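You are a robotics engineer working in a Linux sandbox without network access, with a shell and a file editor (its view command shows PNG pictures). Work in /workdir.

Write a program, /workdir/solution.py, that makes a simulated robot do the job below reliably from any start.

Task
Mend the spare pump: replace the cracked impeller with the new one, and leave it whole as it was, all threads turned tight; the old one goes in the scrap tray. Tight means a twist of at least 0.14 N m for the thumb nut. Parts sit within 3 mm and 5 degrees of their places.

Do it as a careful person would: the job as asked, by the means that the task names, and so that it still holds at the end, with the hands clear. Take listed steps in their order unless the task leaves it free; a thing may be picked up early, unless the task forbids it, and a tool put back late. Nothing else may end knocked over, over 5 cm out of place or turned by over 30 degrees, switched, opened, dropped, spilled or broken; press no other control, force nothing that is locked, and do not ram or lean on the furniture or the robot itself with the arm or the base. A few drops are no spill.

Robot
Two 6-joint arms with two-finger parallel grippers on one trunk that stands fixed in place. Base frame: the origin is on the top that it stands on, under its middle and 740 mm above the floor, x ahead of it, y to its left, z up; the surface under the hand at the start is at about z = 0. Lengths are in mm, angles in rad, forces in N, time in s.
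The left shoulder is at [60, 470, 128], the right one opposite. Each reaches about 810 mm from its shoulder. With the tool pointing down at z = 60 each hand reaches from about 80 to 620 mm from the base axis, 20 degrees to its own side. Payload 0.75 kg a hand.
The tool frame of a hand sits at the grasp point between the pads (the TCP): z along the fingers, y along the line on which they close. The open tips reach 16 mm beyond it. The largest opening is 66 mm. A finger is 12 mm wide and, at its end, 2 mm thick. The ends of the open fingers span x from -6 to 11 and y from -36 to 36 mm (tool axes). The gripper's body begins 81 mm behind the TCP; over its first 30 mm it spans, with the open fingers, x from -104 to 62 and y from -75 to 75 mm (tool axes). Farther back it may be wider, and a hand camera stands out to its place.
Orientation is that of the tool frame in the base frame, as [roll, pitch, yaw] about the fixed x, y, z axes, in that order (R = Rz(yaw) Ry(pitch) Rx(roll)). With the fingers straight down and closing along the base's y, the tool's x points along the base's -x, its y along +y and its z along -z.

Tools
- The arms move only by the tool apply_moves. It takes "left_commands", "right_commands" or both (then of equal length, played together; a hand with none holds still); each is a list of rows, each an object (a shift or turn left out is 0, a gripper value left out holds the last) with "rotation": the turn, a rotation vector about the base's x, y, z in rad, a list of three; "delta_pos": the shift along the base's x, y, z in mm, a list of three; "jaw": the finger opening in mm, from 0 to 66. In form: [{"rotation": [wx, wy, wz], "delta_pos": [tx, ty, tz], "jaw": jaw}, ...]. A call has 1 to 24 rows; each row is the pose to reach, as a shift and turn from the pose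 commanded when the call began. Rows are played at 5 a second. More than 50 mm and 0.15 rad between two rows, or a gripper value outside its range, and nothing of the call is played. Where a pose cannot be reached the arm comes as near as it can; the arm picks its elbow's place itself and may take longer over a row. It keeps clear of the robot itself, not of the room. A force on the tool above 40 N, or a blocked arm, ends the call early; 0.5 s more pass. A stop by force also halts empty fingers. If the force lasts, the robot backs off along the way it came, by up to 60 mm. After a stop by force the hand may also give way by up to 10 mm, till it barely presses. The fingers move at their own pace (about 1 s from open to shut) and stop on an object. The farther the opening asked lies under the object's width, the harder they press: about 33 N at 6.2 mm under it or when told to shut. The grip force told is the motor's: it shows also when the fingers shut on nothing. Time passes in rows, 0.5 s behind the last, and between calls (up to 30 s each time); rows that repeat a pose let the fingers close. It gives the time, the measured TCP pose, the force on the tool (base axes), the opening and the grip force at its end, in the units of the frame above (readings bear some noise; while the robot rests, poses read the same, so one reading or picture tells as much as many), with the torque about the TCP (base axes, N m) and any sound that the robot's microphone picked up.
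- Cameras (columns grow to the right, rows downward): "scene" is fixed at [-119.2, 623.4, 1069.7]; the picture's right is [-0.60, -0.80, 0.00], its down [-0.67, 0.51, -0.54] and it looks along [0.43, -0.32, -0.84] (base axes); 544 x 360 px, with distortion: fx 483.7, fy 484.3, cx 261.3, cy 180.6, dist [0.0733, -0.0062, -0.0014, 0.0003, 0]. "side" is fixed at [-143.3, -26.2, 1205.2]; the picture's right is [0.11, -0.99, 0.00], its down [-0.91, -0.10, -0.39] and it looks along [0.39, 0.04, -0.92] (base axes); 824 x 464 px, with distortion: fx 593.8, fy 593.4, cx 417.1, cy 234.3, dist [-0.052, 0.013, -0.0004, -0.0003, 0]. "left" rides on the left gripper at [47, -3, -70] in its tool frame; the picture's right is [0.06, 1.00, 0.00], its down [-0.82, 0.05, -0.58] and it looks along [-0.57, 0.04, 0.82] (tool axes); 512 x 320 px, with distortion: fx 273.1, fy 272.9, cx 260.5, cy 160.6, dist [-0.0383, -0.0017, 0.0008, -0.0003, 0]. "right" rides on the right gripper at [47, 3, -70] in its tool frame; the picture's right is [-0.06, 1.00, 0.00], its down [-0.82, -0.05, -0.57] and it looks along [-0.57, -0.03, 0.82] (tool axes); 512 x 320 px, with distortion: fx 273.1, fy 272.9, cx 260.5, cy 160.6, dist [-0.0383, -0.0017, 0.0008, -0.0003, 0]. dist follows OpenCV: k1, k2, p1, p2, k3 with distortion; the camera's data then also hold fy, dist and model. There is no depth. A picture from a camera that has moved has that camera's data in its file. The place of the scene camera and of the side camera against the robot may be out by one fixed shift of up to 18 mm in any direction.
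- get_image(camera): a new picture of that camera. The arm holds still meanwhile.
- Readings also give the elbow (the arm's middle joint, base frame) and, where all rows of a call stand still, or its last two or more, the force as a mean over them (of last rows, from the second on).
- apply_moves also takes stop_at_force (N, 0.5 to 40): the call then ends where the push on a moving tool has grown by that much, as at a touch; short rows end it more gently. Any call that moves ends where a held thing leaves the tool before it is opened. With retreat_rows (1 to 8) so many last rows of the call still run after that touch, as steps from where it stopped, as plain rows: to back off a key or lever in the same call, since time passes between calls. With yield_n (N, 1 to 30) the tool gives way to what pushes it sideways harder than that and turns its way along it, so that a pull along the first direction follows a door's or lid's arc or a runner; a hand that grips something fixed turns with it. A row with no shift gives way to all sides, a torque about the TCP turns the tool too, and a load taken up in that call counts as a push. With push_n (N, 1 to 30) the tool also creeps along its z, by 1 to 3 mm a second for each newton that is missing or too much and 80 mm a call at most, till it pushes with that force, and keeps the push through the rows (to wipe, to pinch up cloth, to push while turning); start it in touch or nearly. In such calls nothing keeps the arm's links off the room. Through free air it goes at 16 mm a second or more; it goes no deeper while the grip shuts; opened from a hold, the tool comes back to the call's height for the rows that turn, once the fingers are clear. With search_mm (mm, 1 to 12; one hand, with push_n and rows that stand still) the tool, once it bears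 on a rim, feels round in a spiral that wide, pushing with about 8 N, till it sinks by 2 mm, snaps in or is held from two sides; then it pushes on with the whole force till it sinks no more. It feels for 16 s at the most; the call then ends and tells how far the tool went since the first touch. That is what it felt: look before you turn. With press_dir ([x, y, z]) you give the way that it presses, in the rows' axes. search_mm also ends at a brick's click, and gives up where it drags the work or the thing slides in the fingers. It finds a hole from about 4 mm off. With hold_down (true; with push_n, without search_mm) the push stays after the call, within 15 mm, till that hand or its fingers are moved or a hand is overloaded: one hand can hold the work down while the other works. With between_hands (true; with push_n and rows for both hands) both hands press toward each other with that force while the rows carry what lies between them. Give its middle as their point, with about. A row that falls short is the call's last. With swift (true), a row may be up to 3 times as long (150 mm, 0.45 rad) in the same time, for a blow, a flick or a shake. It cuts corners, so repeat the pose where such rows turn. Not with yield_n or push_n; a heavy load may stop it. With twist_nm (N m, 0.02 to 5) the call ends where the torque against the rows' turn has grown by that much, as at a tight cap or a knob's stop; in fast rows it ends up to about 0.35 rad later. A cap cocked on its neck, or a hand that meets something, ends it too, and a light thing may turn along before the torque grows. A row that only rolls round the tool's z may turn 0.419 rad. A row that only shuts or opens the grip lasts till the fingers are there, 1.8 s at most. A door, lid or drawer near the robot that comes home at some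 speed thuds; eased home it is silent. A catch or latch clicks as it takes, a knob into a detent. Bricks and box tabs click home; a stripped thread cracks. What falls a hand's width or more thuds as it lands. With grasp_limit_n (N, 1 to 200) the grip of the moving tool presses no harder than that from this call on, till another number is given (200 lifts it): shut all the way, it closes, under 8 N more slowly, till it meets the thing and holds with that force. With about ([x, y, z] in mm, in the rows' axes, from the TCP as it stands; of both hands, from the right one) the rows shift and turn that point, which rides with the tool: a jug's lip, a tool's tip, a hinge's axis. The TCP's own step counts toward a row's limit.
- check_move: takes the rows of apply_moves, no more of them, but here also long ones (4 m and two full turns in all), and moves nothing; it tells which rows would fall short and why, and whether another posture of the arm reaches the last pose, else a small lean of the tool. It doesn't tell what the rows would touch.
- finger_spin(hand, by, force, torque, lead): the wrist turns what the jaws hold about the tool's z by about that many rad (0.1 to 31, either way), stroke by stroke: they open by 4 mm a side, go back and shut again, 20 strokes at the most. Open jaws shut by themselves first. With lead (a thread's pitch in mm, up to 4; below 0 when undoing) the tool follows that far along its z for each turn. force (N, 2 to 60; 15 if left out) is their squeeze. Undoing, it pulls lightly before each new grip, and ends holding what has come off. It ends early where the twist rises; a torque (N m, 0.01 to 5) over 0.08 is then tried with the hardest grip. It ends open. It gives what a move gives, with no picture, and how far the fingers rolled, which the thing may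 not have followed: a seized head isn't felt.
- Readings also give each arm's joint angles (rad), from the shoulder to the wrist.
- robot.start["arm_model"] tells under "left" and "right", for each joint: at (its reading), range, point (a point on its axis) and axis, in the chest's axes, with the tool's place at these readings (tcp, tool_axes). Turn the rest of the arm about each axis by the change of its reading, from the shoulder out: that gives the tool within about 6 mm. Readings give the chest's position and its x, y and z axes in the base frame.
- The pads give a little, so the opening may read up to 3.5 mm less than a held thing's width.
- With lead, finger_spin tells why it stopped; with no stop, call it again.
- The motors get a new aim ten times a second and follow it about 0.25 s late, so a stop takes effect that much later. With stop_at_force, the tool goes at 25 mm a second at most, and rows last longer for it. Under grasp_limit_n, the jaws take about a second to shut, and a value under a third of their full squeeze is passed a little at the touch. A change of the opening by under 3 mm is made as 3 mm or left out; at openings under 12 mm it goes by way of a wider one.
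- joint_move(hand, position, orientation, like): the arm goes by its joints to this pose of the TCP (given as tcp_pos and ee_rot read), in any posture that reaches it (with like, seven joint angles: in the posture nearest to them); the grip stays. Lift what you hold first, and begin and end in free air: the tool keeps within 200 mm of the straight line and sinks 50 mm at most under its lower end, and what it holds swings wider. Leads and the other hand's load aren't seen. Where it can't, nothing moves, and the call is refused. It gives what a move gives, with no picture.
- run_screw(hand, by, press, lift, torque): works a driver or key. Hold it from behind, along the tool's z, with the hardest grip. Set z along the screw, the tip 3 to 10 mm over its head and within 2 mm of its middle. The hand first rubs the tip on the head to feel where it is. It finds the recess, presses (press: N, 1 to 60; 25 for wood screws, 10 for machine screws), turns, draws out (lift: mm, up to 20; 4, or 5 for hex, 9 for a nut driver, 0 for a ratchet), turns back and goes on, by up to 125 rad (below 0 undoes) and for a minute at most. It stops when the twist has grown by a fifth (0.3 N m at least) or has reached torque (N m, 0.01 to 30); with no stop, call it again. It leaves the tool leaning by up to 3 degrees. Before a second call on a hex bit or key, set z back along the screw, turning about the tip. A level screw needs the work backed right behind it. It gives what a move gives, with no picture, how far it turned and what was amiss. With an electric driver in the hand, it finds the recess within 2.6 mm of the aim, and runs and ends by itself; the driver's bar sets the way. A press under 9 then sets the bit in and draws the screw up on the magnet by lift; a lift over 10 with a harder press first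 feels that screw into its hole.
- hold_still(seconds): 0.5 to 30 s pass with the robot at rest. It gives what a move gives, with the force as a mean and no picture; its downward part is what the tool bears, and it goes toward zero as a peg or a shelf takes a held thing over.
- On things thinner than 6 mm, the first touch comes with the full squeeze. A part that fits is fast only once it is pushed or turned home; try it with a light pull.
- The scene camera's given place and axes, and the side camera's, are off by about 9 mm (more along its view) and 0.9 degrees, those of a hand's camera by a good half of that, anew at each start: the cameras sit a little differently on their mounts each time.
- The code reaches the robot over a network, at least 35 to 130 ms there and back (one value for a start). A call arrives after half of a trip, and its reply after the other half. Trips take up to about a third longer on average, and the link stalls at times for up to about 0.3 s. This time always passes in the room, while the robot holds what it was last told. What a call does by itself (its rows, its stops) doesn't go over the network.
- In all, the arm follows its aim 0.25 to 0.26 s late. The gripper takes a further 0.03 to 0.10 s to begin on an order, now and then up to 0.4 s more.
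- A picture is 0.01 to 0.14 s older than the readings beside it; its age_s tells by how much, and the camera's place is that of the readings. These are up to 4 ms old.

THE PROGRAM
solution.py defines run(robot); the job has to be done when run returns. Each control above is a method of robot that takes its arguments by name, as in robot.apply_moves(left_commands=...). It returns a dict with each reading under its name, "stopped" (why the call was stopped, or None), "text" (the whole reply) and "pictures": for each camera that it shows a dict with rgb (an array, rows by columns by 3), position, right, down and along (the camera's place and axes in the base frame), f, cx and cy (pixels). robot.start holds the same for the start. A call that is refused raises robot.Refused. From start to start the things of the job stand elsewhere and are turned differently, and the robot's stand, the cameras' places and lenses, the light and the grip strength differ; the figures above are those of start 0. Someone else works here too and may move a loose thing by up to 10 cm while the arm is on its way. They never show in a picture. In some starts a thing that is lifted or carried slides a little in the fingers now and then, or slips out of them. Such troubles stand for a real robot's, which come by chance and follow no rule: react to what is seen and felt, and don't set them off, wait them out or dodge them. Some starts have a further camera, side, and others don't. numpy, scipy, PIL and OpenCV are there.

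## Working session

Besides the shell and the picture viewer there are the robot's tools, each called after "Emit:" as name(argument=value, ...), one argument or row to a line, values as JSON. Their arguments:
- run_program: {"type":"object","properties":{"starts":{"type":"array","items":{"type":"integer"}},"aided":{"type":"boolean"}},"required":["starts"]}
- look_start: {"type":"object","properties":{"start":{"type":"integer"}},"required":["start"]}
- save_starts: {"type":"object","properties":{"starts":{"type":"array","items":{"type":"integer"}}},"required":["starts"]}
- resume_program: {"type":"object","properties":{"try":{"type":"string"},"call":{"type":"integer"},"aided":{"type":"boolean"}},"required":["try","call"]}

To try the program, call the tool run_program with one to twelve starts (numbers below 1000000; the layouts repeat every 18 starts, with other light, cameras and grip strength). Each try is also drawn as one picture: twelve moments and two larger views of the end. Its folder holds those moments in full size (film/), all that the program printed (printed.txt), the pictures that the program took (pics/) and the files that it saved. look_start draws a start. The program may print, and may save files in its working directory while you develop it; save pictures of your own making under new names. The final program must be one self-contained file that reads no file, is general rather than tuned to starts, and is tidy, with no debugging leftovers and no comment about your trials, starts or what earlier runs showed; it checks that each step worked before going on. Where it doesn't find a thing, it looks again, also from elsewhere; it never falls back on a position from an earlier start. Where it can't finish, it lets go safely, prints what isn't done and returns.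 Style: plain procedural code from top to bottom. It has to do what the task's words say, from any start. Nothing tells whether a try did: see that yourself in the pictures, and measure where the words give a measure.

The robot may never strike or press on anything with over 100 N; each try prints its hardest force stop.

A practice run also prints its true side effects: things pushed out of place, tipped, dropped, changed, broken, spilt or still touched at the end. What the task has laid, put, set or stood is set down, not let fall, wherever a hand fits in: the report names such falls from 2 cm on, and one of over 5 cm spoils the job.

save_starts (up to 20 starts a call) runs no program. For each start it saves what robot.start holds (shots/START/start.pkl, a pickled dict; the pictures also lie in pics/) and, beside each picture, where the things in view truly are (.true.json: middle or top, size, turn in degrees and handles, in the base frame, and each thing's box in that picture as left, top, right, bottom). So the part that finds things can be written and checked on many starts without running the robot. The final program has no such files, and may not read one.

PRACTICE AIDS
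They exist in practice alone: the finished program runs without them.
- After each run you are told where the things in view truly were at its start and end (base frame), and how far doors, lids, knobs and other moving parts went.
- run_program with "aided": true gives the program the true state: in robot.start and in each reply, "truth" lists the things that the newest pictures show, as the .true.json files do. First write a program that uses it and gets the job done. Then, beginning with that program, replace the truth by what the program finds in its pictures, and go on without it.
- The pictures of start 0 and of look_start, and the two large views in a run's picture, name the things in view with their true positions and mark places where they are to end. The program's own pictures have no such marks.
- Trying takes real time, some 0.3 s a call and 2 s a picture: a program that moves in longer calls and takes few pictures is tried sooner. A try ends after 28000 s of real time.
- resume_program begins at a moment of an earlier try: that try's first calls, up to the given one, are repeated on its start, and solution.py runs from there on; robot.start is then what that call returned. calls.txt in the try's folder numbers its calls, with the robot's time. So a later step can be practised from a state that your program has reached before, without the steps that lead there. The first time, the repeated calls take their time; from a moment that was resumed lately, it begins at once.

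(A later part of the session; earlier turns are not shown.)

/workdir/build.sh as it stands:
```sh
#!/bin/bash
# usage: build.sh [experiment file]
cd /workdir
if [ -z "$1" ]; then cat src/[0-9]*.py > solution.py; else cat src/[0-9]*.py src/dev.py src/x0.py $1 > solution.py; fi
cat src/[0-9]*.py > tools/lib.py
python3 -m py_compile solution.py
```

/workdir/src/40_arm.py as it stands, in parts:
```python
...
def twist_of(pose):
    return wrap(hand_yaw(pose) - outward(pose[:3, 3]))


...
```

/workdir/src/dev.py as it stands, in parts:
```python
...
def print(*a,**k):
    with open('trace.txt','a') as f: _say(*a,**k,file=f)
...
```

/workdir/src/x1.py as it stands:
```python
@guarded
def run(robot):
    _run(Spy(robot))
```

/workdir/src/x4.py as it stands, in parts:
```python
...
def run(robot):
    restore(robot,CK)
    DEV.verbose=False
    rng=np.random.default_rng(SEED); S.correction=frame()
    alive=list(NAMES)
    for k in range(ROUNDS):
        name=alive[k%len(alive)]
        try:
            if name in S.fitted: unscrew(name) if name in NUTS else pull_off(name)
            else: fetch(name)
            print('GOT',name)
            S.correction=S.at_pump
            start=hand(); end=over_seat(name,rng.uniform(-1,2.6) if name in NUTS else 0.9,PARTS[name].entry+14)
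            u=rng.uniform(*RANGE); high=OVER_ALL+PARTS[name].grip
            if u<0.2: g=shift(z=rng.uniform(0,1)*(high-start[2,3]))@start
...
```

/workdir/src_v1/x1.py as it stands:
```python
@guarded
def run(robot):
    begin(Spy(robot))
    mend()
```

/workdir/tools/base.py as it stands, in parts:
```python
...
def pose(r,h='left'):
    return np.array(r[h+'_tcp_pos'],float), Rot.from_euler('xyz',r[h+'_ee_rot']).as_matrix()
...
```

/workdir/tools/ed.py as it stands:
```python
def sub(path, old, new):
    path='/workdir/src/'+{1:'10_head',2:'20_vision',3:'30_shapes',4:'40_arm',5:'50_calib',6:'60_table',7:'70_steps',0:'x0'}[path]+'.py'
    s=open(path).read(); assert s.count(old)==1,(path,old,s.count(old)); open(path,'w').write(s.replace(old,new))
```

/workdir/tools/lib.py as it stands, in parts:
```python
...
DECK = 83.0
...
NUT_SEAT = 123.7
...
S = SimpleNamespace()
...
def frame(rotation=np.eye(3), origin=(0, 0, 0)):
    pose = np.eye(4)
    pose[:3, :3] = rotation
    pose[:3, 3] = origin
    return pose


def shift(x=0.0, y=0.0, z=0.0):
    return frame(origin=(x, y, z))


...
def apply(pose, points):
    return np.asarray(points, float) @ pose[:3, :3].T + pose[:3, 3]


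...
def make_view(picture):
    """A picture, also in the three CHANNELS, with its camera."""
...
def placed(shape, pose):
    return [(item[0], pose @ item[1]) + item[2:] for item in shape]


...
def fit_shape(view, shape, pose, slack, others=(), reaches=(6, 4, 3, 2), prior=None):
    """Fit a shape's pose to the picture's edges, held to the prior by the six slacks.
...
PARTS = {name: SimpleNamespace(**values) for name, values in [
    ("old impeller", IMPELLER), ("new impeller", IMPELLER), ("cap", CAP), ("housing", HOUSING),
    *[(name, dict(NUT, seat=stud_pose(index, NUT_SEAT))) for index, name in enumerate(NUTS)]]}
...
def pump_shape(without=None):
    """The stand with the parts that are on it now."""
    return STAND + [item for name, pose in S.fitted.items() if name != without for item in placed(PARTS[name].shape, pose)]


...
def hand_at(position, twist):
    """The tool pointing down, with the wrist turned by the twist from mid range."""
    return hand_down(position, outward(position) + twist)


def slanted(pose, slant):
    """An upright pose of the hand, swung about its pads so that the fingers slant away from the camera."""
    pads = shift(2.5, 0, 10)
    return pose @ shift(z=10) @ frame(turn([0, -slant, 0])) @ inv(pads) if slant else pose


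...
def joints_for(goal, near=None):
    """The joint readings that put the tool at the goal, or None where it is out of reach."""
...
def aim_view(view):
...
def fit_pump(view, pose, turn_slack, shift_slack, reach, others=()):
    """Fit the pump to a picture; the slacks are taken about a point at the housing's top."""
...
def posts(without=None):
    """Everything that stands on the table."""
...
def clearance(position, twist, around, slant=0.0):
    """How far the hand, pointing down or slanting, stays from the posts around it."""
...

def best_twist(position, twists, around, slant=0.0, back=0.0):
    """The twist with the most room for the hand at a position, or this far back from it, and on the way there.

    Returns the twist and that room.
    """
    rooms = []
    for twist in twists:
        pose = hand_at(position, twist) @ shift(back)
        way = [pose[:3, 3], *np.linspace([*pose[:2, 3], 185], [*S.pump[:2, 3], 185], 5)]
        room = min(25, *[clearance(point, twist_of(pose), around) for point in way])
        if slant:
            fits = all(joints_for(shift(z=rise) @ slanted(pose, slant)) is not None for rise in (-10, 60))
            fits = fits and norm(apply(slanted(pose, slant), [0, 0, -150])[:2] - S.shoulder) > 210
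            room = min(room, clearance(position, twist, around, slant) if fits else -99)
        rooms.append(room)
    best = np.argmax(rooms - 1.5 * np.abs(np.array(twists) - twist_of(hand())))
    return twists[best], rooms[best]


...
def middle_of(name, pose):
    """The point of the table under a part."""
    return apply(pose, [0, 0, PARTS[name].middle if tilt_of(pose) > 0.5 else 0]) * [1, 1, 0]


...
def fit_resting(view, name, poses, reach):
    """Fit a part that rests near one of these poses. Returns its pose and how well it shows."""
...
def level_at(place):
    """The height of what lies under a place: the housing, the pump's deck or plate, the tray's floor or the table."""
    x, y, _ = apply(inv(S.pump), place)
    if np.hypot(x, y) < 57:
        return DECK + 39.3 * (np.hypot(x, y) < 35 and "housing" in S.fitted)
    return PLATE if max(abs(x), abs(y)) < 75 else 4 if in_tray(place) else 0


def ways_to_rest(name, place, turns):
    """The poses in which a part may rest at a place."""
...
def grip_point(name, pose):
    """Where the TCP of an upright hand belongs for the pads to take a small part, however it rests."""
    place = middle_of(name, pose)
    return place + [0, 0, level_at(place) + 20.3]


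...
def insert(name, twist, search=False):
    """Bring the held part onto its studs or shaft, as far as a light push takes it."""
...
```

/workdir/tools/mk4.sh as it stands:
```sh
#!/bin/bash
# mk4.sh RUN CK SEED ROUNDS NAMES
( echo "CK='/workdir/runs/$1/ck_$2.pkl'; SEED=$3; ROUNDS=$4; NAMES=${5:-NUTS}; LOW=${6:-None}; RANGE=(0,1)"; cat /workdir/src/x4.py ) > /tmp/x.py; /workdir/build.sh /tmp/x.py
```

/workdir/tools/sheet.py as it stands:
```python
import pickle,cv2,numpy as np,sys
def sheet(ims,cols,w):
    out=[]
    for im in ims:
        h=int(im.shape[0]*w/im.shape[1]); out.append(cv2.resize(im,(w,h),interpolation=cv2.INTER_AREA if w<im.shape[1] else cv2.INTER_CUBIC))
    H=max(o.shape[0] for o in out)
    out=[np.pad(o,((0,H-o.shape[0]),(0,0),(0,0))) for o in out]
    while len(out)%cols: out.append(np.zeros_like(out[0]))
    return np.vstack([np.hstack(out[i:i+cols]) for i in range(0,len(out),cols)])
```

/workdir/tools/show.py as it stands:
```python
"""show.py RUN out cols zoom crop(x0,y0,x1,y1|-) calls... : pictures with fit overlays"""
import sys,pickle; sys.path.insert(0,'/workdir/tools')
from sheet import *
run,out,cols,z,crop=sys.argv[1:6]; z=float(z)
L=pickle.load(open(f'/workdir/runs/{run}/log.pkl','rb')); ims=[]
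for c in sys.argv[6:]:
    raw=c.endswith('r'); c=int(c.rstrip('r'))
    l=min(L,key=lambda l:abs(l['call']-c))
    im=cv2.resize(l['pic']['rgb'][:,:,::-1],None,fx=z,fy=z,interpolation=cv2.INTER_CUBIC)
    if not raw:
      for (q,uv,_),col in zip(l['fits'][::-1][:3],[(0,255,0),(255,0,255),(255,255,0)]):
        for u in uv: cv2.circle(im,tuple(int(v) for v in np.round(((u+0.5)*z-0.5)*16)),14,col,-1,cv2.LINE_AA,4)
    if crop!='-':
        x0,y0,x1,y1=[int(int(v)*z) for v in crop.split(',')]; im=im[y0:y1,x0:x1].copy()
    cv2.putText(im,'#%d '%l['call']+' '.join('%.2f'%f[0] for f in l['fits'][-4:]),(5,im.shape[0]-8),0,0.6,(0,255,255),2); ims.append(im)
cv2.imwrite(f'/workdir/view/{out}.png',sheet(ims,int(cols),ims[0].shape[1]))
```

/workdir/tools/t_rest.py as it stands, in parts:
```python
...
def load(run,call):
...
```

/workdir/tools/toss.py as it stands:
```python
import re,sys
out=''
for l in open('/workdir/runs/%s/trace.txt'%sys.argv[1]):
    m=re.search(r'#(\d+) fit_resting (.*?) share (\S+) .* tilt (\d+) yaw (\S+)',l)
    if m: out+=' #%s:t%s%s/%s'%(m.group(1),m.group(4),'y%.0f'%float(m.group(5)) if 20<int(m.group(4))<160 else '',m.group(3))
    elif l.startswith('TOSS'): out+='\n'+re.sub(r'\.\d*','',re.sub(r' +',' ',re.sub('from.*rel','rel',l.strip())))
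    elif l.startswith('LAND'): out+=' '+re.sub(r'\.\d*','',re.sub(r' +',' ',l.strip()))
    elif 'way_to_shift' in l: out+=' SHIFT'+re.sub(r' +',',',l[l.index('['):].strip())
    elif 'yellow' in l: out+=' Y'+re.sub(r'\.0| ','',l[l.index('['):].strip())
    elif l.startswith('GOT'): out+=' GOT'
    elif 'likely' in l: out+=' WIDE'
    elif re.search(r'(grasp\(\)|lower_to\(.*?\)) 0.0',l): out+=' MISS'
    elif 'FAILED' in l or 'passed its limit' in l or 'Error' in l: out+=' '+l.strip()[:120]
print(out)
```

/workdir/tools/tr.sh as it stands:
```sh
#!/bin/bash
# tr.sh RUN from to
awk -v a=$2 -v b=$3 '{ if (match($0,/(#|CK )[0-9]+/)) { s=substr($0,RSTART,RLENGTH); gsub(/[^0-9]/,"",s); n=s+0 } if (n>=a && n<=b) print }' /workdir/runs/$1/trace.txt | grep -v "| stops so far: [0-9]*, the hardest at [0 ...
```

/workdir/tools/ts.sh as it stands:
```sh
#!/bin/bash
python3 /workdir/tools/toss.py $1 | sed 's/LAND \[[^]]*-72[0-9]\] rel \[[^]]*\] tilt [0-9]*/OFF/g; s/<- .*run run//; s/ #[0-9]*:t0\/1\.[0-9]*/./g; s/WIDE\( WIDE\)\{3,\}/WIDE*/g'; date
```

```bash
cd /workdir && python3 tools/show.py 057_start6 a 2 2 150,0,360,170 497 499 && cat > /tmp/w.py <<'E'
import sys,pickle,glob; sys.path.insert(0,'/workdir/tools')
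from lib import *
np.set_printoptions(precision=0,suppress=True,linewidth=200)
st,_=pickle.load(open('/workdir/runs/057_start6/ck_696.pkl','rb')); vars(S).update(st); S.correction=frame()
name='third nut'; p=grip_point(name,S.places[name]); print(p,apply(inv(S.pump),p)); ar=posts(name)
tw=np.linspace(-2.7,2.7,13)
for s in (0,0.39,0.6,0.78,-0.32,-0.63):
    print(s,'clear',np.array([clearance(p,t,ar,s) for t in tw]),'best',np.array([best_twist(p,[t],ar,s)[1] for t in tw]))
print([joints_for(slanted(hand_at(p,0),s)) for s in (0.39,0.78)], S.limits*57.3)
E
python3 /tmp/w.py
```

```text
[233. 191.  20.] [29. 89. 20.]
0 clear [-21. -20. -17. -33. -50. -25. -21. -21. -20. -17. -26. -27. -27.] best [-21. -20. -17. -33. -50. -25. -21. -21. -20. -17. -26. -27. -27.]
0.39 clear [-43. -32. -18. -34. -33. -36. -10. -28. -42. -59. -44. -62. -43.] best [-43. -32. -18. -34. -50. -36. -21. -28. -42. -59. -44. -62. -43.]
0.6 clear [-43. -23. -17. -14.  -8. -13. -11. -16. -42. -59. -60. -74. -58.] best [-43. -23. -17. -33. -50. -25. -21. -21. -42. -59. -60. -74. -58.]
0.78 clear [-42. -31. -22. -12.  -7.  -4. -11. -16. -38. -59. -73. -80. -71.] best [-42. -31. -22. -33. -50. -25. -21. -21. -38. -59. -73. -80. -71.]
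-0.32 clear [-31. -42. -59. -38. -79. -44. -56. -43. -35. -20. -12. -10. -10.] best [-31. -42. -59. -38. -79. -44. -56. -43. -35. -20. -26. -27. -27.]
-0.63 clear [-16. -42. -59. -63. -79. -60. -62. -43. -22. -19. -15.  -8.  -7.] best [-21. -42. -59. -63. -79. -60. -62. -43. -22. -19. -26. -27. -27.]
[array([ 1., -0.,  2.,  0.,  0.,  0.]), array([ 1., -0.,  3.,  0., -0.,  0.])] [[-169.  169.]
 [ -98.   64.]
 [   8.  172.]
 [-169.  169.]
 [ -99.  120.]
 [-169.  169.]]
```

View /workdir/view/a.png

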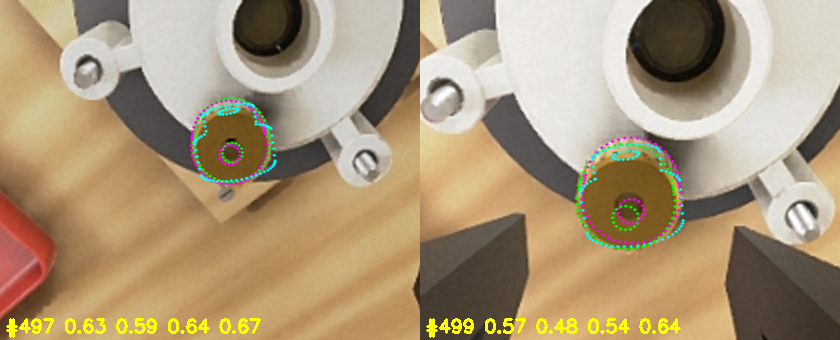

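```bash
cd /workdir && sed -n 1,25p tools/t_rest.py && cat > /tmp/w.py <<'E'
import sys,pickle,glob; sys.path.insert(0,'/workdir/tools')
from lib import *
np.set_printoptions(precision=2,suppress=True,linewidth=200)
st,_=pickle.load(open('/workdir/runs/057_start6/ck_696.pkl','rb'))
for e in pickle.load(open('/workdir/runs/057_start6/log.pkl','rb')):
    if e['call'] in (497,499):
        vars(S).update(st); vars(S).update(e['state']); v=make_view(e['pic']); v.joints,v.opening=S.joints,S.opening; aim_view(v)
        place=apply(S.pump,[12,-27,0]); place=middle_of('first nut',S.places['first nut']); print(apply(inv(S.pump),place),level_at(place))
        print('pump',fit_pump(v,S.pump,0.004,2,6)[0][:3,3]-S.pump[:3,3])
        for dz in (-3,0,3,6):
            p=shift(z=dz)@ways_to_rest('first nut',place,24)[0]
            q,s=fit_resting(v,'first nut',[p],20); print(dz,q[:3,3],s, fit_shape(v,PARTS['first nut'].shape,q,[0.005,0.005,0.3,5,5,0.2],placed(pump_shape(),S.pump))[1])
E
python3 /tmp/w.py
```

```text
import sys,pickle,re,glob,time; sys.path.insert(0,'/workdir/tools')
import lib
from lib import *
from sheet import sheet
np.set_printoptions(precision=1,suppress=True,linewidth=200)
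_L={}
def load(run,call):
    d='/workdir/runs/'+run
    if run not in _L:
        cks=sorted(glob.glob(d+'/ck_*')) or sorted(glob.glob('/workdir/runs/045_'+run[4:]+'/ck_*'))
        _L[run]=pickle.load(open(d+'/log.pkl','rb')),pickle.load(open(cks[0],'rb'))[0]
    L,st=_L[run]; l=min(L,key=lambda l:abs(l['call']-call))
    vars(S).update(st); vars(S).update(pickle.loads(pickle.dumps(l['state'])))
    v=make_view(l['pic']); v.joints,v.opening=S.joints,S.opening; v.raw=l['pic']['rgb']; v.held=[]
    return aim_view(v),l
def crop(v,shape,pose,text,z=5,r=34,draw=True):
    c=pixels(v,apply(pose,[0,0,7])); x0,y0=int(c[0]-r),int(c[1]-r)
    im=cv2.warpAffine(v.raw[:,:,::-1],np.float32([[z,0,-x0*z+(z-1)/2],[0,z,-y0*z+(z-1)/2]]),(2*r*z,2*r*z),flags=cv2.INTER_CUBIC)
    if draw:
        p,uv,n=edges_in_view(v,shape,pose); ok=np.abs(edge_offsets(v,uv,n,2)).min(1)<1
        for u,o in zip(uv,ok): cv2.circle(im,tuple(int(k) for k in np.round(((u-[x0,y0]+0.5)*z-0.5)*16)),24,(255,0,0) if o else (0,0,255),-1,cv2.LINE_AA,4)
    cv2.putText(im,text,(3,im.shape[0]-6),0,0.5,(0,0,0),2); return im
if __name__=='__main__':
    ims=[]
    for run,call,name,place in [('045_start16',486,'first nut',(277,18)),('045_start16',535,'first nut',(277,18)),('045_start16',509,'first nut',(277,18)),('045_start16',567,'first nut',(277,18)),('045_start16',602,'first nut',(381,-16)),('045_start16',604,'first nut',(381,-16)),('045_start16',596,'first nut',(381,-16)),('045_start16',479,'first nut',(277,18))]:
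[ 14.  -28.2   0. ] 122.3
pump [-1.25  0.9   0.44]
-3 [220.54  77.62 119.31] 0.7333333333333334 0.8055555555555556
0 [219.51  77.84 122.3 ] 0.8166666666666667 0.8888888888888888
3 [218.77  78.27 125.3 ] 0.7888888888888888 0.9166666666666666
6 [218.03  78.76 128.3 ] 0.7888888888888888 0.8888888888888888
[ 17.17 -25.46   0.  ] 122.3
pump [-1.38  0.82  0.26]
-3 [220.93  77.01 119.31] 0.5527777777777778 0.6666666666666666
0 [219.37  77.56 122.3 ] 0.7194444444444443 0.8055555555555556
3 [218.58  78.32 125.3 ] 0.8305555555555555 0.9444444444444444
6 [217.66  79.12 128.3 ] 0.8305555555555555 0.9305555555555556
```

```bash
cd /workdir/tools && python3 - <<'E'
from ed import sub
sub(7,'''        return DECK + 39.3 * (np.hypot(x, y) < 35 and "housing" in S.fitted)
''','''        return NUT_SEAT if np.hypot(x, y) < 35 and "housing" in S.fitted else DECK
''')
sub(6,'''        way = [pose[:3, 3], *np.linspace([*pose[:2, 3], 185], [*S.pump[:2, 3], 185], 5)]
        room = min(25, *[clearance(point, twist_of(pose), around) for point in way])
        if slant:
            fits = all(joints_for(shift(z=rise) @ slanted(pose, slant)) is not None for rise in (-10, 60))
            fits = fits and norm(apply(slanted(pose, slant), [0, 0, -150])[:2] - S.shoulder) > 210
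            room = min(room, clearance(position, twist, around, slant) if fits else -99)
        rooms.append(room)
''','''        way = np.linspace([*pose[:2, 3], 185], [*S.pump[:2, 3], 185], 5)
        room = min(25, clearance(pose[:3, 3], twist_of(pose), around, slant),
                   *[clearance(point, twist_of(pose), around) for point in way])
        rooms.append(room if not slant or within_reach(slanted(pose, slant)) else -99)
''')
sub(6,'''def best_twist(''','''def within_reach(pose):
    """Whether the arm can work in a slanted pose without crowding its own shoulder."""
    return (norm(apply(pose, [0, 0, -150])[:2] - S.shoulder) > 210
            and all(joints_for(shift(z=rise) @ pose) is not None for rise in (-10, 60)))


def best_twist(''')
E
cd /workdir && sed -i 's/name=alive\[k%len(alive)\]/name=alive[0] if NAMES==NUTS else alive[k%len(alive)]/' src/x4.py && tools/mk4.sh 051_start6 467 6 9 NUTS "[24,92,75,100,24,70]"
```

```text
(no output)
```

Emit:
resume_program(
  try="051_start6",
  call=467,
  aided=true,
)

```text
start 6: the program ran to its end; ended at 1615 s after 689 calls; force stops 2, the hardest at 40 N; side effects: none; picture: runs/058_start6/film.png
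truly, at the start (base frame, mm): new impeller middle [318.0, 285.0, 11.0], turned -131.0 degrees; pump housing middle [195.0, 100.0, 117.0], turned -90.0 degrees; thumb nut middle [248.0, 100.0, 132.0], turned -90.0 degrees; thumb nut middle [180.0, 144.0, 132.0], turned -90.0 degrees; thumb nut middle [180.0, 56.0, 132.0], turned -90.0 degrees; scrap top [185.0, -120.0, 4.0], turned -90.0 degrees; leaflet middle [508.0, 426.0, 133.0], turned -87.0 degrees
truly, at the end (base frame, mm): pump housing middle [195.0, 100.0, 117.0], turned -91.0 degrees; thumb nut middle [249.0, 72.0, 28.0], turned 28.0 degrees; thumb nut middle [68.0, 130.0, 8.0], turned 66.0 degrees; thumb nut middle [234.0, 49.0, 28.0], turned -100.0 degrees; cracked impeller middle [178.0, -102.0, 15.0], turned 90.0 degrees; scrap top [185.0, -120.0, 4.0], turned -90.0 degrees; scrap tray middle [185.0, -120.0, 14.0], turned -90.0 degrees
```

```bash
cd /workdir && tools/ts.sh 058_start6
```

```text
... GOT
TOSS 0 first nut rel [ 18 14 139] LAND [216 115 132] rel [ 12 13 132] tilt 0 #503:t0/0.85 #506:t90y-148/0.81 #508:t90y-152/0.89 #510:t90y-131/0.84 SHIFT[-2.77,-1.46,0.,0.,0.78] #513:t90y-112/0.32... GOT
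TOSS 1 first nut rel [26 80 17] LAND [226 196 10] rel [23 94 10] tilt 90 #562:t90y122/0.82 #568:t90y125/0.82 #574:t90y92/0.89 #580:t90y111/0.81 SHIFT[,5.37,-0.44,0.78,-0.63,-0.63] #588:t90y107/0.73... GOT
TOSS 2 first nut rel [ 49 -54 28 ] LAND [235 57 29] rel [ 31 -45 29] tilt 90 LAND [226 228 10] rel [ 23 126 10] tilt 51 #635:t0/0.00 Y[[540,580],[228,240],[248,88],[72,140]] WIDE #648:t50y-76/1.05 #654:t50y-76/1.16 #657:t50y-76/1.11 #660:t50y-76/1.13 SHIFT[25.,2.25,-0.32,-0.32,-0.32] #666:t50y-75/1.12 #689:t50y-128/1.06 #691:t51y-127/1.09 SHIFT[25.,2.46,0.49,-0.39,-0.39] #697:t51y-132/0.85 #714:t90y-70/0.78 #718:t90y-146/1.14 #721:t90y-146/1.07 #724:t90y-146/1.18 SHIFT[25.,2.1,0.,0.,-0.63] #726:t90y-144/1.18 #746:t90y37/1.04 #749:t90y36/1.14 SHIFT[25.,-0.9,-0.63,0.78,0.78] #754:t90y36/0.83... GOT
TOSS 4 first nut rel [ 19 -18 144] LAND [235 57 29] rel [ 31 -45 29] tilt 90 LAND [219 80 132] rel [ 15 -22 132] tilt 0 #801:t90y89/0.81 #804:t90y4/0.77 #806:t90y-71/0.81 #808:t90y150/0.82 SHIFT[-0.54,0.68,0.,0.,-0.63] #810:t90y156/0.84... GOT
TOSS 5 first nut rel [ 51 -45 28] LAND [232 62 28] rel [ 28 -40 28] tilt 90 LAND [261 34 29] rel [ 57 -68 29] tilt 90 #851 apply_moves | stopped in row 4 (left hand): the force on the tool passed its limit at 40 N (the readings are from a #851 FAILED the arm met something on its way <- find_again locate look_over travel go_above go #855 apply_moves | stopped in row 4 (left hand): the force on the tool passed its limit at 40 N (the readings are from a #855 FAILED the arm met something on its way <- fetch locate look_over travel go_above go #863:t0/-0.00 Y[[540,580],[276,44],[72,140]] WIDE #877:t90y173/0.95 #882:t90y-16/1.00 SHIFT[12.67,0.45,-0.32,-0.32,-0.32] #888:t90y168/0.90 #915:t90y-173/0.98 #919:t90y-156/1.05 SHIFT[24.79,-1.53,0.78,-0.63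,-0.63] #926:t90y-155/0.80... GOT
TOSS 7 third nut rel [ 30 -84 10] LAND [220 5 11] rel [ 16 -97 11] tilt 90 #975:t0/0.00 Y[[540,580],[220,20],[256,96],[76,140]] WIDE #989:t90y-119/1.03 #996:t90y-118/1.13 #1003:t90y62/0.95 #1010:t90y-119/1.13 SHIFT[-1.24,-0.23,-0.32,-0.32,-0.32] #1018:t90y95/0.71 #1047:t180/1.20 #1053:t180/1.13 SHIFT[25.,-0.9,-0.63,0.78,0.78] #1058:t180/1.20 #1082:t90y29/1.01 #1084:t90y30/1.08 SHIFT[25.,1.81,0.78,-0.63,-0.63] #1090:t90y27/0.82... GOT
TOSS 8 third nut rel [ 51 -54 29] LAND [249 72 28] rel [ 45 -30 28] tilt 90 LAND [234 49 29] rel [ 30 -53 29] tilt 90 #1138:t0/-0.00 Y[[540,580],[240,80],[72,140]] WIDE WIDE #1156:t90y-8/1.08
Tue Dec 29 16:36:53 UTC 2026
```

```bash
cd /workdir && ./build.sh src/x1.py
```

```text
(no output)
```

Emit:
run_program(
  starts=[21,22,23,24,25,26,27,28,29,30,31,32],
)

```text
start 21: the program ran to its end; ended at 1340 s after 871 calls; force stops 0; side effects: none; picture: runs/059_start21/film.png
truly, at the start (base frame, mm): new impeller middle [369.0, 162.0, 11.0], turned -120.0 degrees; pump housing middle [245.0, 200.0, 117.0], turned -90.0 degrees; shaft cap middle [250.0, 200.0, 114.0], turned -90.0 degrees; thumb nut middle [298.0, 200.0, 132.0], turned -90.0 degrees; thumb nut middle [230.0, 244.0, 132.0], turned -90.0 degrees; thumb nut middle [230.0, 156.0, 132.0], turned -90.0 degrees; scrap top [235.0, -20.0, 4.0], turned -90.0 degrees; leaflet middle [471.0, 595.0, 133.0], turned -92.0 degrees
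truly, at the end (base frame, mm): new impeller middle [250.0, 200.0, 96.0], turned -90.0 degrees; pump housing middle [246.0, 199.0, 117.0], turned -90.0 degrees; shaft cap middle [250.0, 200.0, 114.0], turned -72.0 degrees; thumb nut middle [298.0, 200.0, 132.0], turned -144.0 degrees; thumb nut middle [230.0, 244.0, 132.0], turned 22.0 degrees; thumb nut middle [230.0, 156.0, 132.0], turned -52.0 degrees; cracked impeller middle [235.0, -2.0, 15.0], turned -58.0 degrees; scrap top [235.0, -20.0, 4.0], turned -90.0 degrees; leaflet middle [471.0, 595.0, 133.0], turned -92.0 degrees

start 22: the program ran to its end; ended at 1374 s after 930 calls; force stops 0; side effects: none; picture: runs/059_start22/film.png
truly, at the start (base frame, mm): new impeller middle [284.0, 312.0, 11.0], turned 168.0 degrees; pump housing middle [245.0, 150.0, 117.0], turned -90.0 degrees; shaft cap middle [250.0, 150.0, 114.0], turned -90.0 degrees; thumb nut middle [298.0, 150.0, 132.0], turned -90.0 degrees; thumb nut middle [230.0, 194.0, 132.0], turned -90.0 degrees; thumb nut middle [230.0, 106.0, 132.0], turned -90.0 degrees; scrap top [235.0, -70.0, 4.0], turned -90.0 degrees; leaflet middle [548.0, 417.0, 133.0], turned -88.0 degrees
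truly, at the end (base frame, mm): new impeller middle [250.0, 150.0, 96.0], turned 180.0 degrees; pump housing middle [245.0, 151.0, 117.0], turned -90.0 degrees; shaft cap middle [250.0, 150.0, 114.0], turned -81.0 degrees; thumb nut middle [298.0, 150.0, 132.0], turned -155.0 degrees; thumb nut middle [230.0, 194.0, 132.0], turned -166.0 degrees; thumb nut middle [230.0, 106.0, 132.0], turned 124.0 degrees; cracked impeller middle [228.0, -52.0, 15.0], turned -85.0 degrees; scrap top [235.0, -70.0, 4.0], turned -90.0 degrees; leaflet middle [548.0, 417.0, 133.0], turned -88.0 degrees

start 23: the program ran to its end; ended at 1233 s after 837 calls; force stops 0; side effects: none; picture: runs/059_start23/film.png
truly, at the start (base frame, mm): new impeller middle [82.0, 283.0, 11.0], turned -67.0 degrees; pump housing middle [145.0, 150.0, 117.0], turned -90.0 degrees; thumb nut middle [198.0, 150.0, 132.0], turned -90.0 degrees; thumb nut middle [130.0, 194.0, 132.0], turned -90.0 degrees; thumb nut middle [130.0, 106.0, 132.0], turned -90.0 degrees; scrap top [289.0, 147.0, 4.0], turned -80.0 degrees; leaflet middle [392.0, 472.0, 133.0], turned -71.0 degrees; scrap tray middle [289.0, 147.0, 14.0], turned -80.0 degrees
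truly, at the end (base frame, mm): new impeller middle [150.0, 150.0, 96.0], turned -90.0 degrees; pump housing middle [145.0, 151.0, 117.0], turned -90.0 degrees; thumb nut middle [198.0, 150.0, 132.0], turned -162.0 degrees; thumb nut middle [130.0, 194.0, 132.0], turned -162.0 degrees; thumb nut middle [130.0, 106.0, 132.0], turned 113.0 degrees; cracked impeller middle [277.0, 163.0, 15.0], turned -68.0 degrees; scrap top [289.0, 147.0, 4.0], turned -80.0 degrees; leaflet middle [392.0, 472.0, 133.0], turned -71.0 degrees; scrap tray middle [289.0, 147.0, 14.0], turned -80.0 degrees

start 24: the program ran to its end; ended at 1426 s after 939 calls; force stops 1, the hardest at 42 N; side effects: none; picture: runs/059_start24/film.png
truly, at the start (base frame, mm): new impeller middle [318.0, 285.0, 11.0], turned -131.0 degrees; pump housing middle [195.0, 100.0, 117.0], turned -90.0 degrees; shaft cap middle [200.0, 100.0, 114.0], turned -90.0 degrees; thumb nut middle [248.0, 100.0, 132.0], turned -90.0 degrees; thumb nut middle [180.0, 144.0, 132.0], turned -90.0 degrees; thumb nut middle [180.0, 56.0, 132.0], turned -90.0 degrees; scrap top [185.0, -120.0, 4.0], turned -90.0 degrees; leaflet middle [508.0, 426.0, 133.0], turned -87.0 degrees
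truly, at the end (base frame, mm): new impeller middle [200.0, 100.0, 96.0], turned -180.0 degrees; pump housing middle [195.0, 101.0, 117.0], turned -90.0 degrees; shaft cap middle [200.0, 100.0, 114.0], turned -64.0 degrees; thumb nut middle [248.0, 100.0, 132.0], turned -138.0 degrees; thumb nut middle [180.0, 144.0, 132.0], turned -159.0 degrees; thumb nut middle [180.0, 56.0, 132.0], turned 101.0 degrees; cracked impeller middle [183.0, -105.0, 15.0], turned -65.0 degrees; scrap top [185.0, -120.0, 4.0], turned -90.0 degrees; leaflet middle [508.0, 426.0, 133.0], turned -87.0 degrees

start 25: the program ran to its end; ended at 1266 s after 835 calls; force stops 0; side effects: none; picture: runs/059_start25/film.png
truly, at the start (base frame, mm): new impeller middle [65.0, 297.0, 11.0], turned -132.0 degrees; pump housing middle [245.0, 150.0, 117.0], turned -90.0 degrees; thumb nut middle [298.0, 150.0, 132.0], turned -90.0 degrees; thumb nut middle [230.0, 194.0, 132.0], turned -90.0 degrees; thumb nut middle [230.0, 106.0, 132.0], turned -90.0 degrees; scrap top [235.0, -70.0, 4.0], turned -90.0 degrees; leaflet middle [502.0, 441.0, 133.0], turned -82.0 degrees
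truly, at the end (base frame, mm): new impeller middle [250.0, 150.0, 96.0], turned -90.0 degrees; pump housing middle [245.0, 151.0, 117.0], turned -90.0 degrees; shaft cap middle [250.0, 150.0, 114.0], turned -81.0 degrees; thumb nut middle [298.0, 150.0, 132.0], turned -154.0 degrees; thumb nut middle [230.0, 194.0, 132.0], turned 20.0 degrees; thumb nut middle [230.0, 106.0, 132.0], turned -149.0 degrees; cracked impeller middle [231.0, -54.0, 15.0], turned -85.0 degrees; scrap top [235.0, -70.0, 4.0], turned -90.0 degrees; leaflet middle [502.0, 441.0, 133.0], turned -82.0 degrees

start 26: the program ran to its end; ended at 1335 s after 849 calls; force stops 0; side effects: none; picture: runs/059_start26/film.png
truly, at the start (base frame, mm): new impeller middle [225.0, 276.0, 11.0], turned 4.0 degrees; pump housing middle [195.0, 100.0, 117.0], turned -90.0 degrees; thumb nut middle [248.0, 100.0, 132.0], turned -90.0 degrees; thumb nut middle [180.0, 144.0, 132.0], turned -90.0 degrees; thumb nut middle [180.0, 56.0, 132.0], turned -90.0 degrees; scrap top [185.0, -120.0, 4.0], turned -90.0 degrees; leaflet middle [397.0, 334.0, 133.0], turned -90.0 degrees
truly, at the end (base frame, mm): new impeller middle [200.0, 100.0, 96.0], turned -90.0 degrees; pump housing middle [196.0, 99.0, 117.0], turned -90.0 degrees; shaft cap middle [200.0, 100.0, 114.0], turned -90.0 degrees; thumb nut middle [248.0, 100.0, 132.0], turned -161.0 degrees; thumb nut middle [180.0, 144.0, 132.0], turned -83.0 degrees; thumb nut middle [180.0, 56.0, 132.0], turned 87.0 degrees; cracked impeller middle [178.0, -102.0, 15.0], turned -90.0 degrees; scrap top [185.0, -120.0, 4.0], turned -90.0 degrees; leaflet middle [397.0, 334.0, 133.0], turned -90.0 degrees

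start 27: the program ran to its end; ended at 710 s after 455 calls; force stops 3, the hardest at 106 N; side effects: none; picture: runs/059_start27/film.png
truly, at the start (base frame, mm): new impeller middle [345.0, 28.0, 11.0], turned 47.0 degrees; pump housing middle [195.0, 50.0, 117.0], turned -90.0 degrees; thumb nut middle [248.0, 50.0, 132.0], turned -90.0 degrees; thumb nut middle [180.0, 94.0, 132.0], turned -90.0 degrees; thumb nut middle [180.0, 6.0, 132.0], turned -90.0 degrees; scrap top [185.0, -170.0, 4.0], turned -90.0 degrees; scrap tray middle [185.0, -170.0, 14.0], turned -90.0 degrees; leaflet middle [419.0, 428.0, 133.0], turned -82.0 degrees
truly, at the end (base frame, mm): new impeller middle [200.0, 50.0, 96.0], turned 90.0 degrees; pump housing middle [184.0, 238.0, 34.0], turned -79.0 degrees; shaft cap middle [139.0, 168.0, 6.0], turned -36.0 degrees; thumb nut middle [333.0, 110.0, 8.0], turned -180.0 degrees; thumb nut middle [69.0, 132.0, 8.0], turned 116.0 degrees; thumb nut middle [292.0, 175.0, 8.0], turned 111.0 degrees; cracked impeller middle [179.0, -156.0, 15.0], turned -92.0 degrees; scrap top [185.0, -171.0, 4.0], turned -90.0 degrees; leaflet middle [564.0, 504.0, 133.0], turned -90.0 degrees

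start 28: the program ran to its end; ended at 1338 s after 867 calls; force stops 0; side effects: none; picture: runs/059_start28/film.png
truly, at the start (base frame, mm): new impeller middle [315.0, 383.0, 11.0], turned -133.0 degrees; pump housing middle [245.0, 150.0, 117.0], turned -90.0 degrees; thumb nut middle [298.0, 150.0, 132.0], turned -90.0 degrees; thumb nut middle [230.0, 194.0, 132.0], turned -90.0 degrees; thumb nut middle [230.0, 106.0, 132.0], turned -90.0 degrees; scrap top [235.0, -70.0, 4.0], turned -90.0 degrees; leaflet middle [542.0, 437.0, 133.0], turned -83.0 degrees
truly, at the end (base frame, mm): new impeller middle [250.0, 150.0, 96.0], turned -180.0 degrees; pump housing middle [245.0, 151.0, 117.0], turned -90.0 degrees; shaft cap middle [250.0, 150.0, 113.0], turned -86.0 degrees; thumb nut middle [298.0, 150.0, 132.0], turned -151.0 degrees; thumb nut middle [230.0, 194.0, 132.0], turned 33.0 degrees; thumb nut middle [230.0, 106.0, 132.0], turned 133.0 degrees; cracked impeller middle [232.0, -50.0, 15.0], turned -58.0 degrees; scrap top [235.0, -70.0, 4.0], turned -90.0 degrees; leaflet middle [542.0, 437.0, 133.0], turned -83.0 degrees

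start 29: the program ran to its end; ended at 1203 s after 816 calls; force stops 0; side effects: none; picture: runs/059_start29/film.png
truly, at the start (base frame, mm): new impeller middle [270.0, 343.0, 11.0], turned -110.0 degrees; pump housing middle [245.0, 200.0, 117.0], turned -90.0 degrees; thumb nut middle [298.0, 200.0, 132.0], turned -90.0 degrees; thumb nut middle [230.0, 244.0, 132.0], turned -90.0 degrees; thumb nut middle [230.0, 156.0, 132.0], turned -90.0 degrees; scrap top [235.0, -20.0, 4.0], turned -90.0 degrees; leaflet middle [528.0, 390.0, 133.0], turned -98.0 degrees
truly, at the end (base frame, mm): new impeller middle [250.0, 200.0, 96.0], turned -90.0 degrees; pump housing middle [245.0, 201.0, 117.0], turned -90.0 degrees; shaft cap middle [250.0, 200.0, 114.0], turned -68.0 degrees; thumb nut middle [298.0, 200.0, 132.0], turned -151.0 degrees; thumb nut middle [230.0, 244.0, 132.0], turned 17.0 degrees; thumb nut middle [230.0, 156.0, 132.0], turned 77.0 degrees; cracked impeller middle [231.0, 1.0, 15.0], turned -56.0 degrees; scrap top [211.0, -17.0, 4.0], turned -82.0 degrees; leaflet middle [528.0, 390.0, 133.0], turned -98.0 degrees

start 30: the program ran to its end; ended at 1370 s after 865 calls; force stops 0; side effects: none; picture: runs/059_start30/film.png
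truly, at the start (base frame, mm): new impeller middle [155.0, 324.0, 11.0], turned 166.0 degrees; pump housing middle [145.0, 150.0, 117.0], turned -90.0 degrees; thumb nut middle [198.0, 150.0, 132.0], turned -90.0 degrees; thumb nut middle [130.0, 194.0, 132.0], turned -90.0 degrees; thumb nut middle [130.0, 106.0, 132.0], turned -90.0 degrees; scrap top [135.0, -70.0, 4.0], turned -90.0 degrees; leaflet middle [418.0, 410.0, 133.0], turned -81.0 degrees
truly, at the end (base frame, mm): new impeller middle [150.0, 150.0, 96.0], turned 180.0 degrees; pump housing middle [146.0, 149.0, 117.0], turned -90.0 degrees; shaft cap middle [150.0, 150.0, 114.0], turned -39.0 degrees; thumb nut middle [198.0, 150.0, 132.0], turned -147.0 degrees; thumb nut middle [130.0, 194.0, 132.0], turned 12.0 degrees; thumb nut middle [130.0, 106.0, 132.0], turned 119.0 degrees; cracked impeller middle [129.0, -48.0, 15.0], turned 163.0 degrees; scrap top [135.0, -70.0, 4.0], turned -90.0 degrees; leaflet middle [418.0, 410.0, 133.0], turned -81.0 degrees

start 31: the program ran to its end; ended at 1287 s after 834 calls; force stops 0; side effects: none; picture: runs/059_start31/film.png
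truly, at the start (base frame, mm): new impeller middle [10.0, 244.0, 11.0], turned 152.0 degrees; pump housing middle [145.0, 150.0, 117.0], turned -90.0 degrees; thumb nut middle [198.0, 150.0, 132.0], turned -90.0 degrees; thumb nut middle [130.0, 194.0, 132.0], turned -90.0 degrees; thumb nut middle [130.0, 106.0, 132.0], turned -90.0 degrees; scrap top [135.0, -70.0, 4.0], turned -90.0 degrees; leaflet middle [387.0, 385.0, 133.0], turned -77.0 degrees
truly, at the end (base frame, mm): new impeller middle [150.0, 150.0, 96.0], turned -90.0 degrees; pump housing middle [146.0, 150.0, 117.0], turned -90.0 degrees; shaft cap middle [150.0, 150.0, 114.0], turned -91.0 degrees; thumb nut middle [198.0, 150.0, 132.0], turned 35.0 degrees; thumb nut middle [130.0, 194.0, 132.0], turned 132.0 degrees; thumb nut middle [130.0, 106.0, 132.0], turned 105.0 degrees; cracked impeller middle [134.0, -53.0, 15.0], turned -146.0 degrees; scrap top [135.0, -70.0, 4.0], turned -90.0 degrees; leaflet middle [387.0, 385.0, 133.0], turned -77.0 degrees

start 32: the program ran to its end; ended at 1360 s after 881 calls; force stops 0; side effects: none; picture: runs/059_start32/film.png
truly, at the start (base frame, mm): new impeller middle [305.0, 16.0, 11.0], turned -29.0 degrees; pump housing middle [145.0, 50.0, 117.0], turned -90.0 degrees; thumb nut middle [198.0, 50.0, 132.0], turned -90.0 degrees; thumb nut middle [130.0, 94.0, 132.0], turned -90.0 degrees; thumb nut middle [130.0, 6.0, 132.0], turned -90.0 degrees; scrap top [135.0, -170.0, 4.0], turned -90.0 degrees; scrap tray middle [135.0, -170.0, 14.0], turned -90.0 degrees; leaflet middle [390.0, 364.0, 133.0], turned -96.0 degrees
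truly, at the end (base frame, mm): new impeller middle [150.0, 50.0, 96.0], turned 90.0 degrees; pump housing middle [145.0, 50.0, 117.0], turned -89.0 degrees; thumb nut middle [198.0, 50.0, 132.0], turned -139.0 degrees; thumb nut middle [130.0, 94.0, 132.0], turned 86.0 degrees; thumb nut middle [130.0, 6.0, 132.0], turned -160.0 degrees; cracked impeller middle [128.0, -151.0, 15.0], turned 163.0 degrees; scrap top [135.0, -169.0, 4.0], turned -90.0 degrees; leaflet middle [390.0, 364.0, 133.0], turned -96.0 degrees; scrap tray middle [135.0, -169.0, 14.0], turned -90.0 degrees
```

```bash
cd /workdir && python3 tools/sum.py 059 | sed 's/search#[0-9]*\[[^]]*\] /s /g; s/T[0-9]*\[[0-9,]*,\([0-9]*\)\]/T\1/g'
```

```text
059_start21 s r0.3 WIDE r-0.1 r0.1 s T22 r0.0 T25 r0.1 s T25 r0.1 DONE
059_start22 s r0.8 s r-0.1 r0.0 let_go511 SLIP first nut at [287.52 145.06 140.29] rel [45.66 1.23] after let_go511 r3.0 T0 T5 T25 r0.0 s T26 r0.3 T25 r0.4 DONE
059_start23 s r0.9 r0.1 r0.1 T29 r0.2 T26 r0.4 T4 T23 r0.1 DONE
059_start24 s r2.8 let_go380 FORCE #399 push_on at 42 N r0.4 r-0.2 WIDE r0.1 T32 r0.1 T26 r0.1 T9 T27 r-0.1 DONE
059_start25 s r0.4 r0.0 r-0.0 T30 r0.3 T27 r0.6 s T28 r0.0 DONE
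059_start26 r0.5 r0.1 r0.0 s T28 r0.1 T28 r0.0 s T24 r0.3 DONE
059_start27 s r0.5 FORCE #416 push_on at 54 N #416 FAILED the arm met something on its way <- fetch locate <genexpr> search travel go let_go416 FORCE #434 push_on at 106 N #434 FAILED the arm met something on its way <- fetch locate <genexpr> search travel go let_go434 FORCE #451 push_on at 68 N #451 FAILED the arm met something on its way <- fetch locate <genexpr> search travel go Stopped: the arm met something on its way. Not done: put the cap on; put the housing on; turn the first nut tight; turn the second nut tight; turn the let_go451
059_start28 s r0.3 r-0.3 WIDE WIDE r0.0 T25 r0.3 s T25 r0.7 s T26 r0.3 DONE
059_start29 s r0.6 r-0.3 r-0.1 s T30 r0.1 T27 r0.4 T25 r0.1 DONE
059_start30 r0.2 r-0.3 r0.2 T23 r0.2 s T24 r0.2 s T27 r0.5 DONE
059_start31 s r0.7 r-0.2 r0.2 s T34 r0.4 s T27 r0.2 s T29 r0.3 DONE
059_start32 r0.2 r-0.2 r0.1 s T23 r0.3 T29 r0.3 T2 T27 r-0.3 DONE
```

```bash
cd /workdir && wc -l src/*.py && tools/tr.sh 059_start27 385 455 220 | head -150
```

```text
   99 src/10_head.py
  184 src/20_vision.py
   93 src/30_shapes.py
  235 src/40_arm.py
  213 src/50_calib.py
  136 src/60_table.py
  773 src/70_steps.py
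   64 src/dev.py
   37 src/x0.py
    3 src/x1.py
   24 src/x2.py
   17 src/x3.py
   46 src/x4.py
 1924 total
 #389 fit_resting cap share 1.20 [ 69.75 191.23 -0. ] moved [-0.93 0.11 -0. ] tilt 0 yaw 4.1
 #392 t619 roll(-0.44,) hand [-122.31 143.07 186.73] lean [-0.21 -0.07] yaw15.1 F [0.6, -1.7, -0.5] Tz 0.03 jaw 66.1 lead [-4. -2.4 9.8]
 #395 fit_resting cap share 1.20 [ 70.15 191.69 0. ] moved [0.4 0.47 0. ] tilt 0 yaw 4.0
 #398 t626 roll(-0.46,) hand [-121.86 143.35 186.7 ] lean [-0.33 -0.17] yaw40.9 F [-0.4, -1.2, -2.2] Tz -0.02 jaw 28.1 lead [-4.4 -2.9 11.4]
 #401 fit_resting cap share 0.00 [ 70.15 191.69 0. ] moved [0. 0. 0.] tilt 0 yaw 4.0
 #404 fit_resting cap share 0.00 [ 70.15 191.69 0. ] moved [0. 0. 0.] tilt 0 yaw 0.0
 #406 t634 roll(2.25,) hand [-121.64 145.85 185.93] lean [ 0.43 -0.39] yaw-87.4 F [-0.2, -1.5, -1.6] Tz -0.04 jaw 66.1 lead [-3.8 -2.3 10.6]
 #412 yellow_places yellow [[544.0, 552.0], [132.0, 180.0], [316.0, 124.0], [52.0, 148.0], [284.0, 188.0]]
 #413 t642 roll(-2.18,) hand [-229.72 173.31 221.26] lean [-0.66 0.33] yaw13.0 F [-0.6, -3.0, 2.1] Tz 0.04 jaw 66.1 lead [-4.4 -1.3 7.2]
 #416 apply_moves | stopped in row 1 (left hand): the force on the tool passed its limit at 54 N (the readings are from after the stop); the commanded pose is now the measured one
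 #416 FAILED the arm met something on its way <- fetch locate <genexpr> search travel go
CK 416 == let_go 
CK 419 == push_on cap 
 #423 fit_resting cap share 0.00 [ 70.15 191.69 0. ] moved [0. 0. 0.] tilt 0 yaw 0.0
 #426 t665 roll(2.26,) hand [-120.86 141.49 189.86] lean [-1.78 1.55] yaw-87.5 F [0.3, 3.2, -2.3] Tz 0.0 jaw 65.7 lead [-1. -2.4 -4.2]
 #432 yellow_places yellow [[600.0, 664.0], [516.0, 564.0], [132.0, 180.0], [288.0, 192.0], [328.0, 124.0], [64.0, 148.0]]
 #434 apply_moves | stopped in row 9 (left hand): the force on the tool passed its limit at 106 N (the readings are from after the stop); the commanded pose is now the measured one
 #434 FAILED the arm met something on its way <- fetch locate <genexpr> search travel go
CK 434 == let_go 
CK 437 == push_on cap 
 #441 fit_resting cap share 0.00 [ 70.15 191.69 0. ] moved [0. 0. 0.] tilt 0 yaw 0.0
 #449 yellow_places yellow [[600.0, 664.0], [516.0, 568.0], [132.0, 180.0], [316.0, 124.0], [52.0, 148.0], [284.0, 188.0]]
 #451 apply_moves | stopped in row 9 (left hand): the force on the tool passed its limit at 68 N (the readings are from after the stop); the commanded pose is now the measured one
 #451 FAILED the arm met something on its way <- fetch locate <genexpr> search travel go
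Stopped: the arm met something on its way. Not done: put the cap on; put the housing on; turn the first nut tight; turn the second nut tight; turn the third nut tight.
CK 451 == let_go 
```

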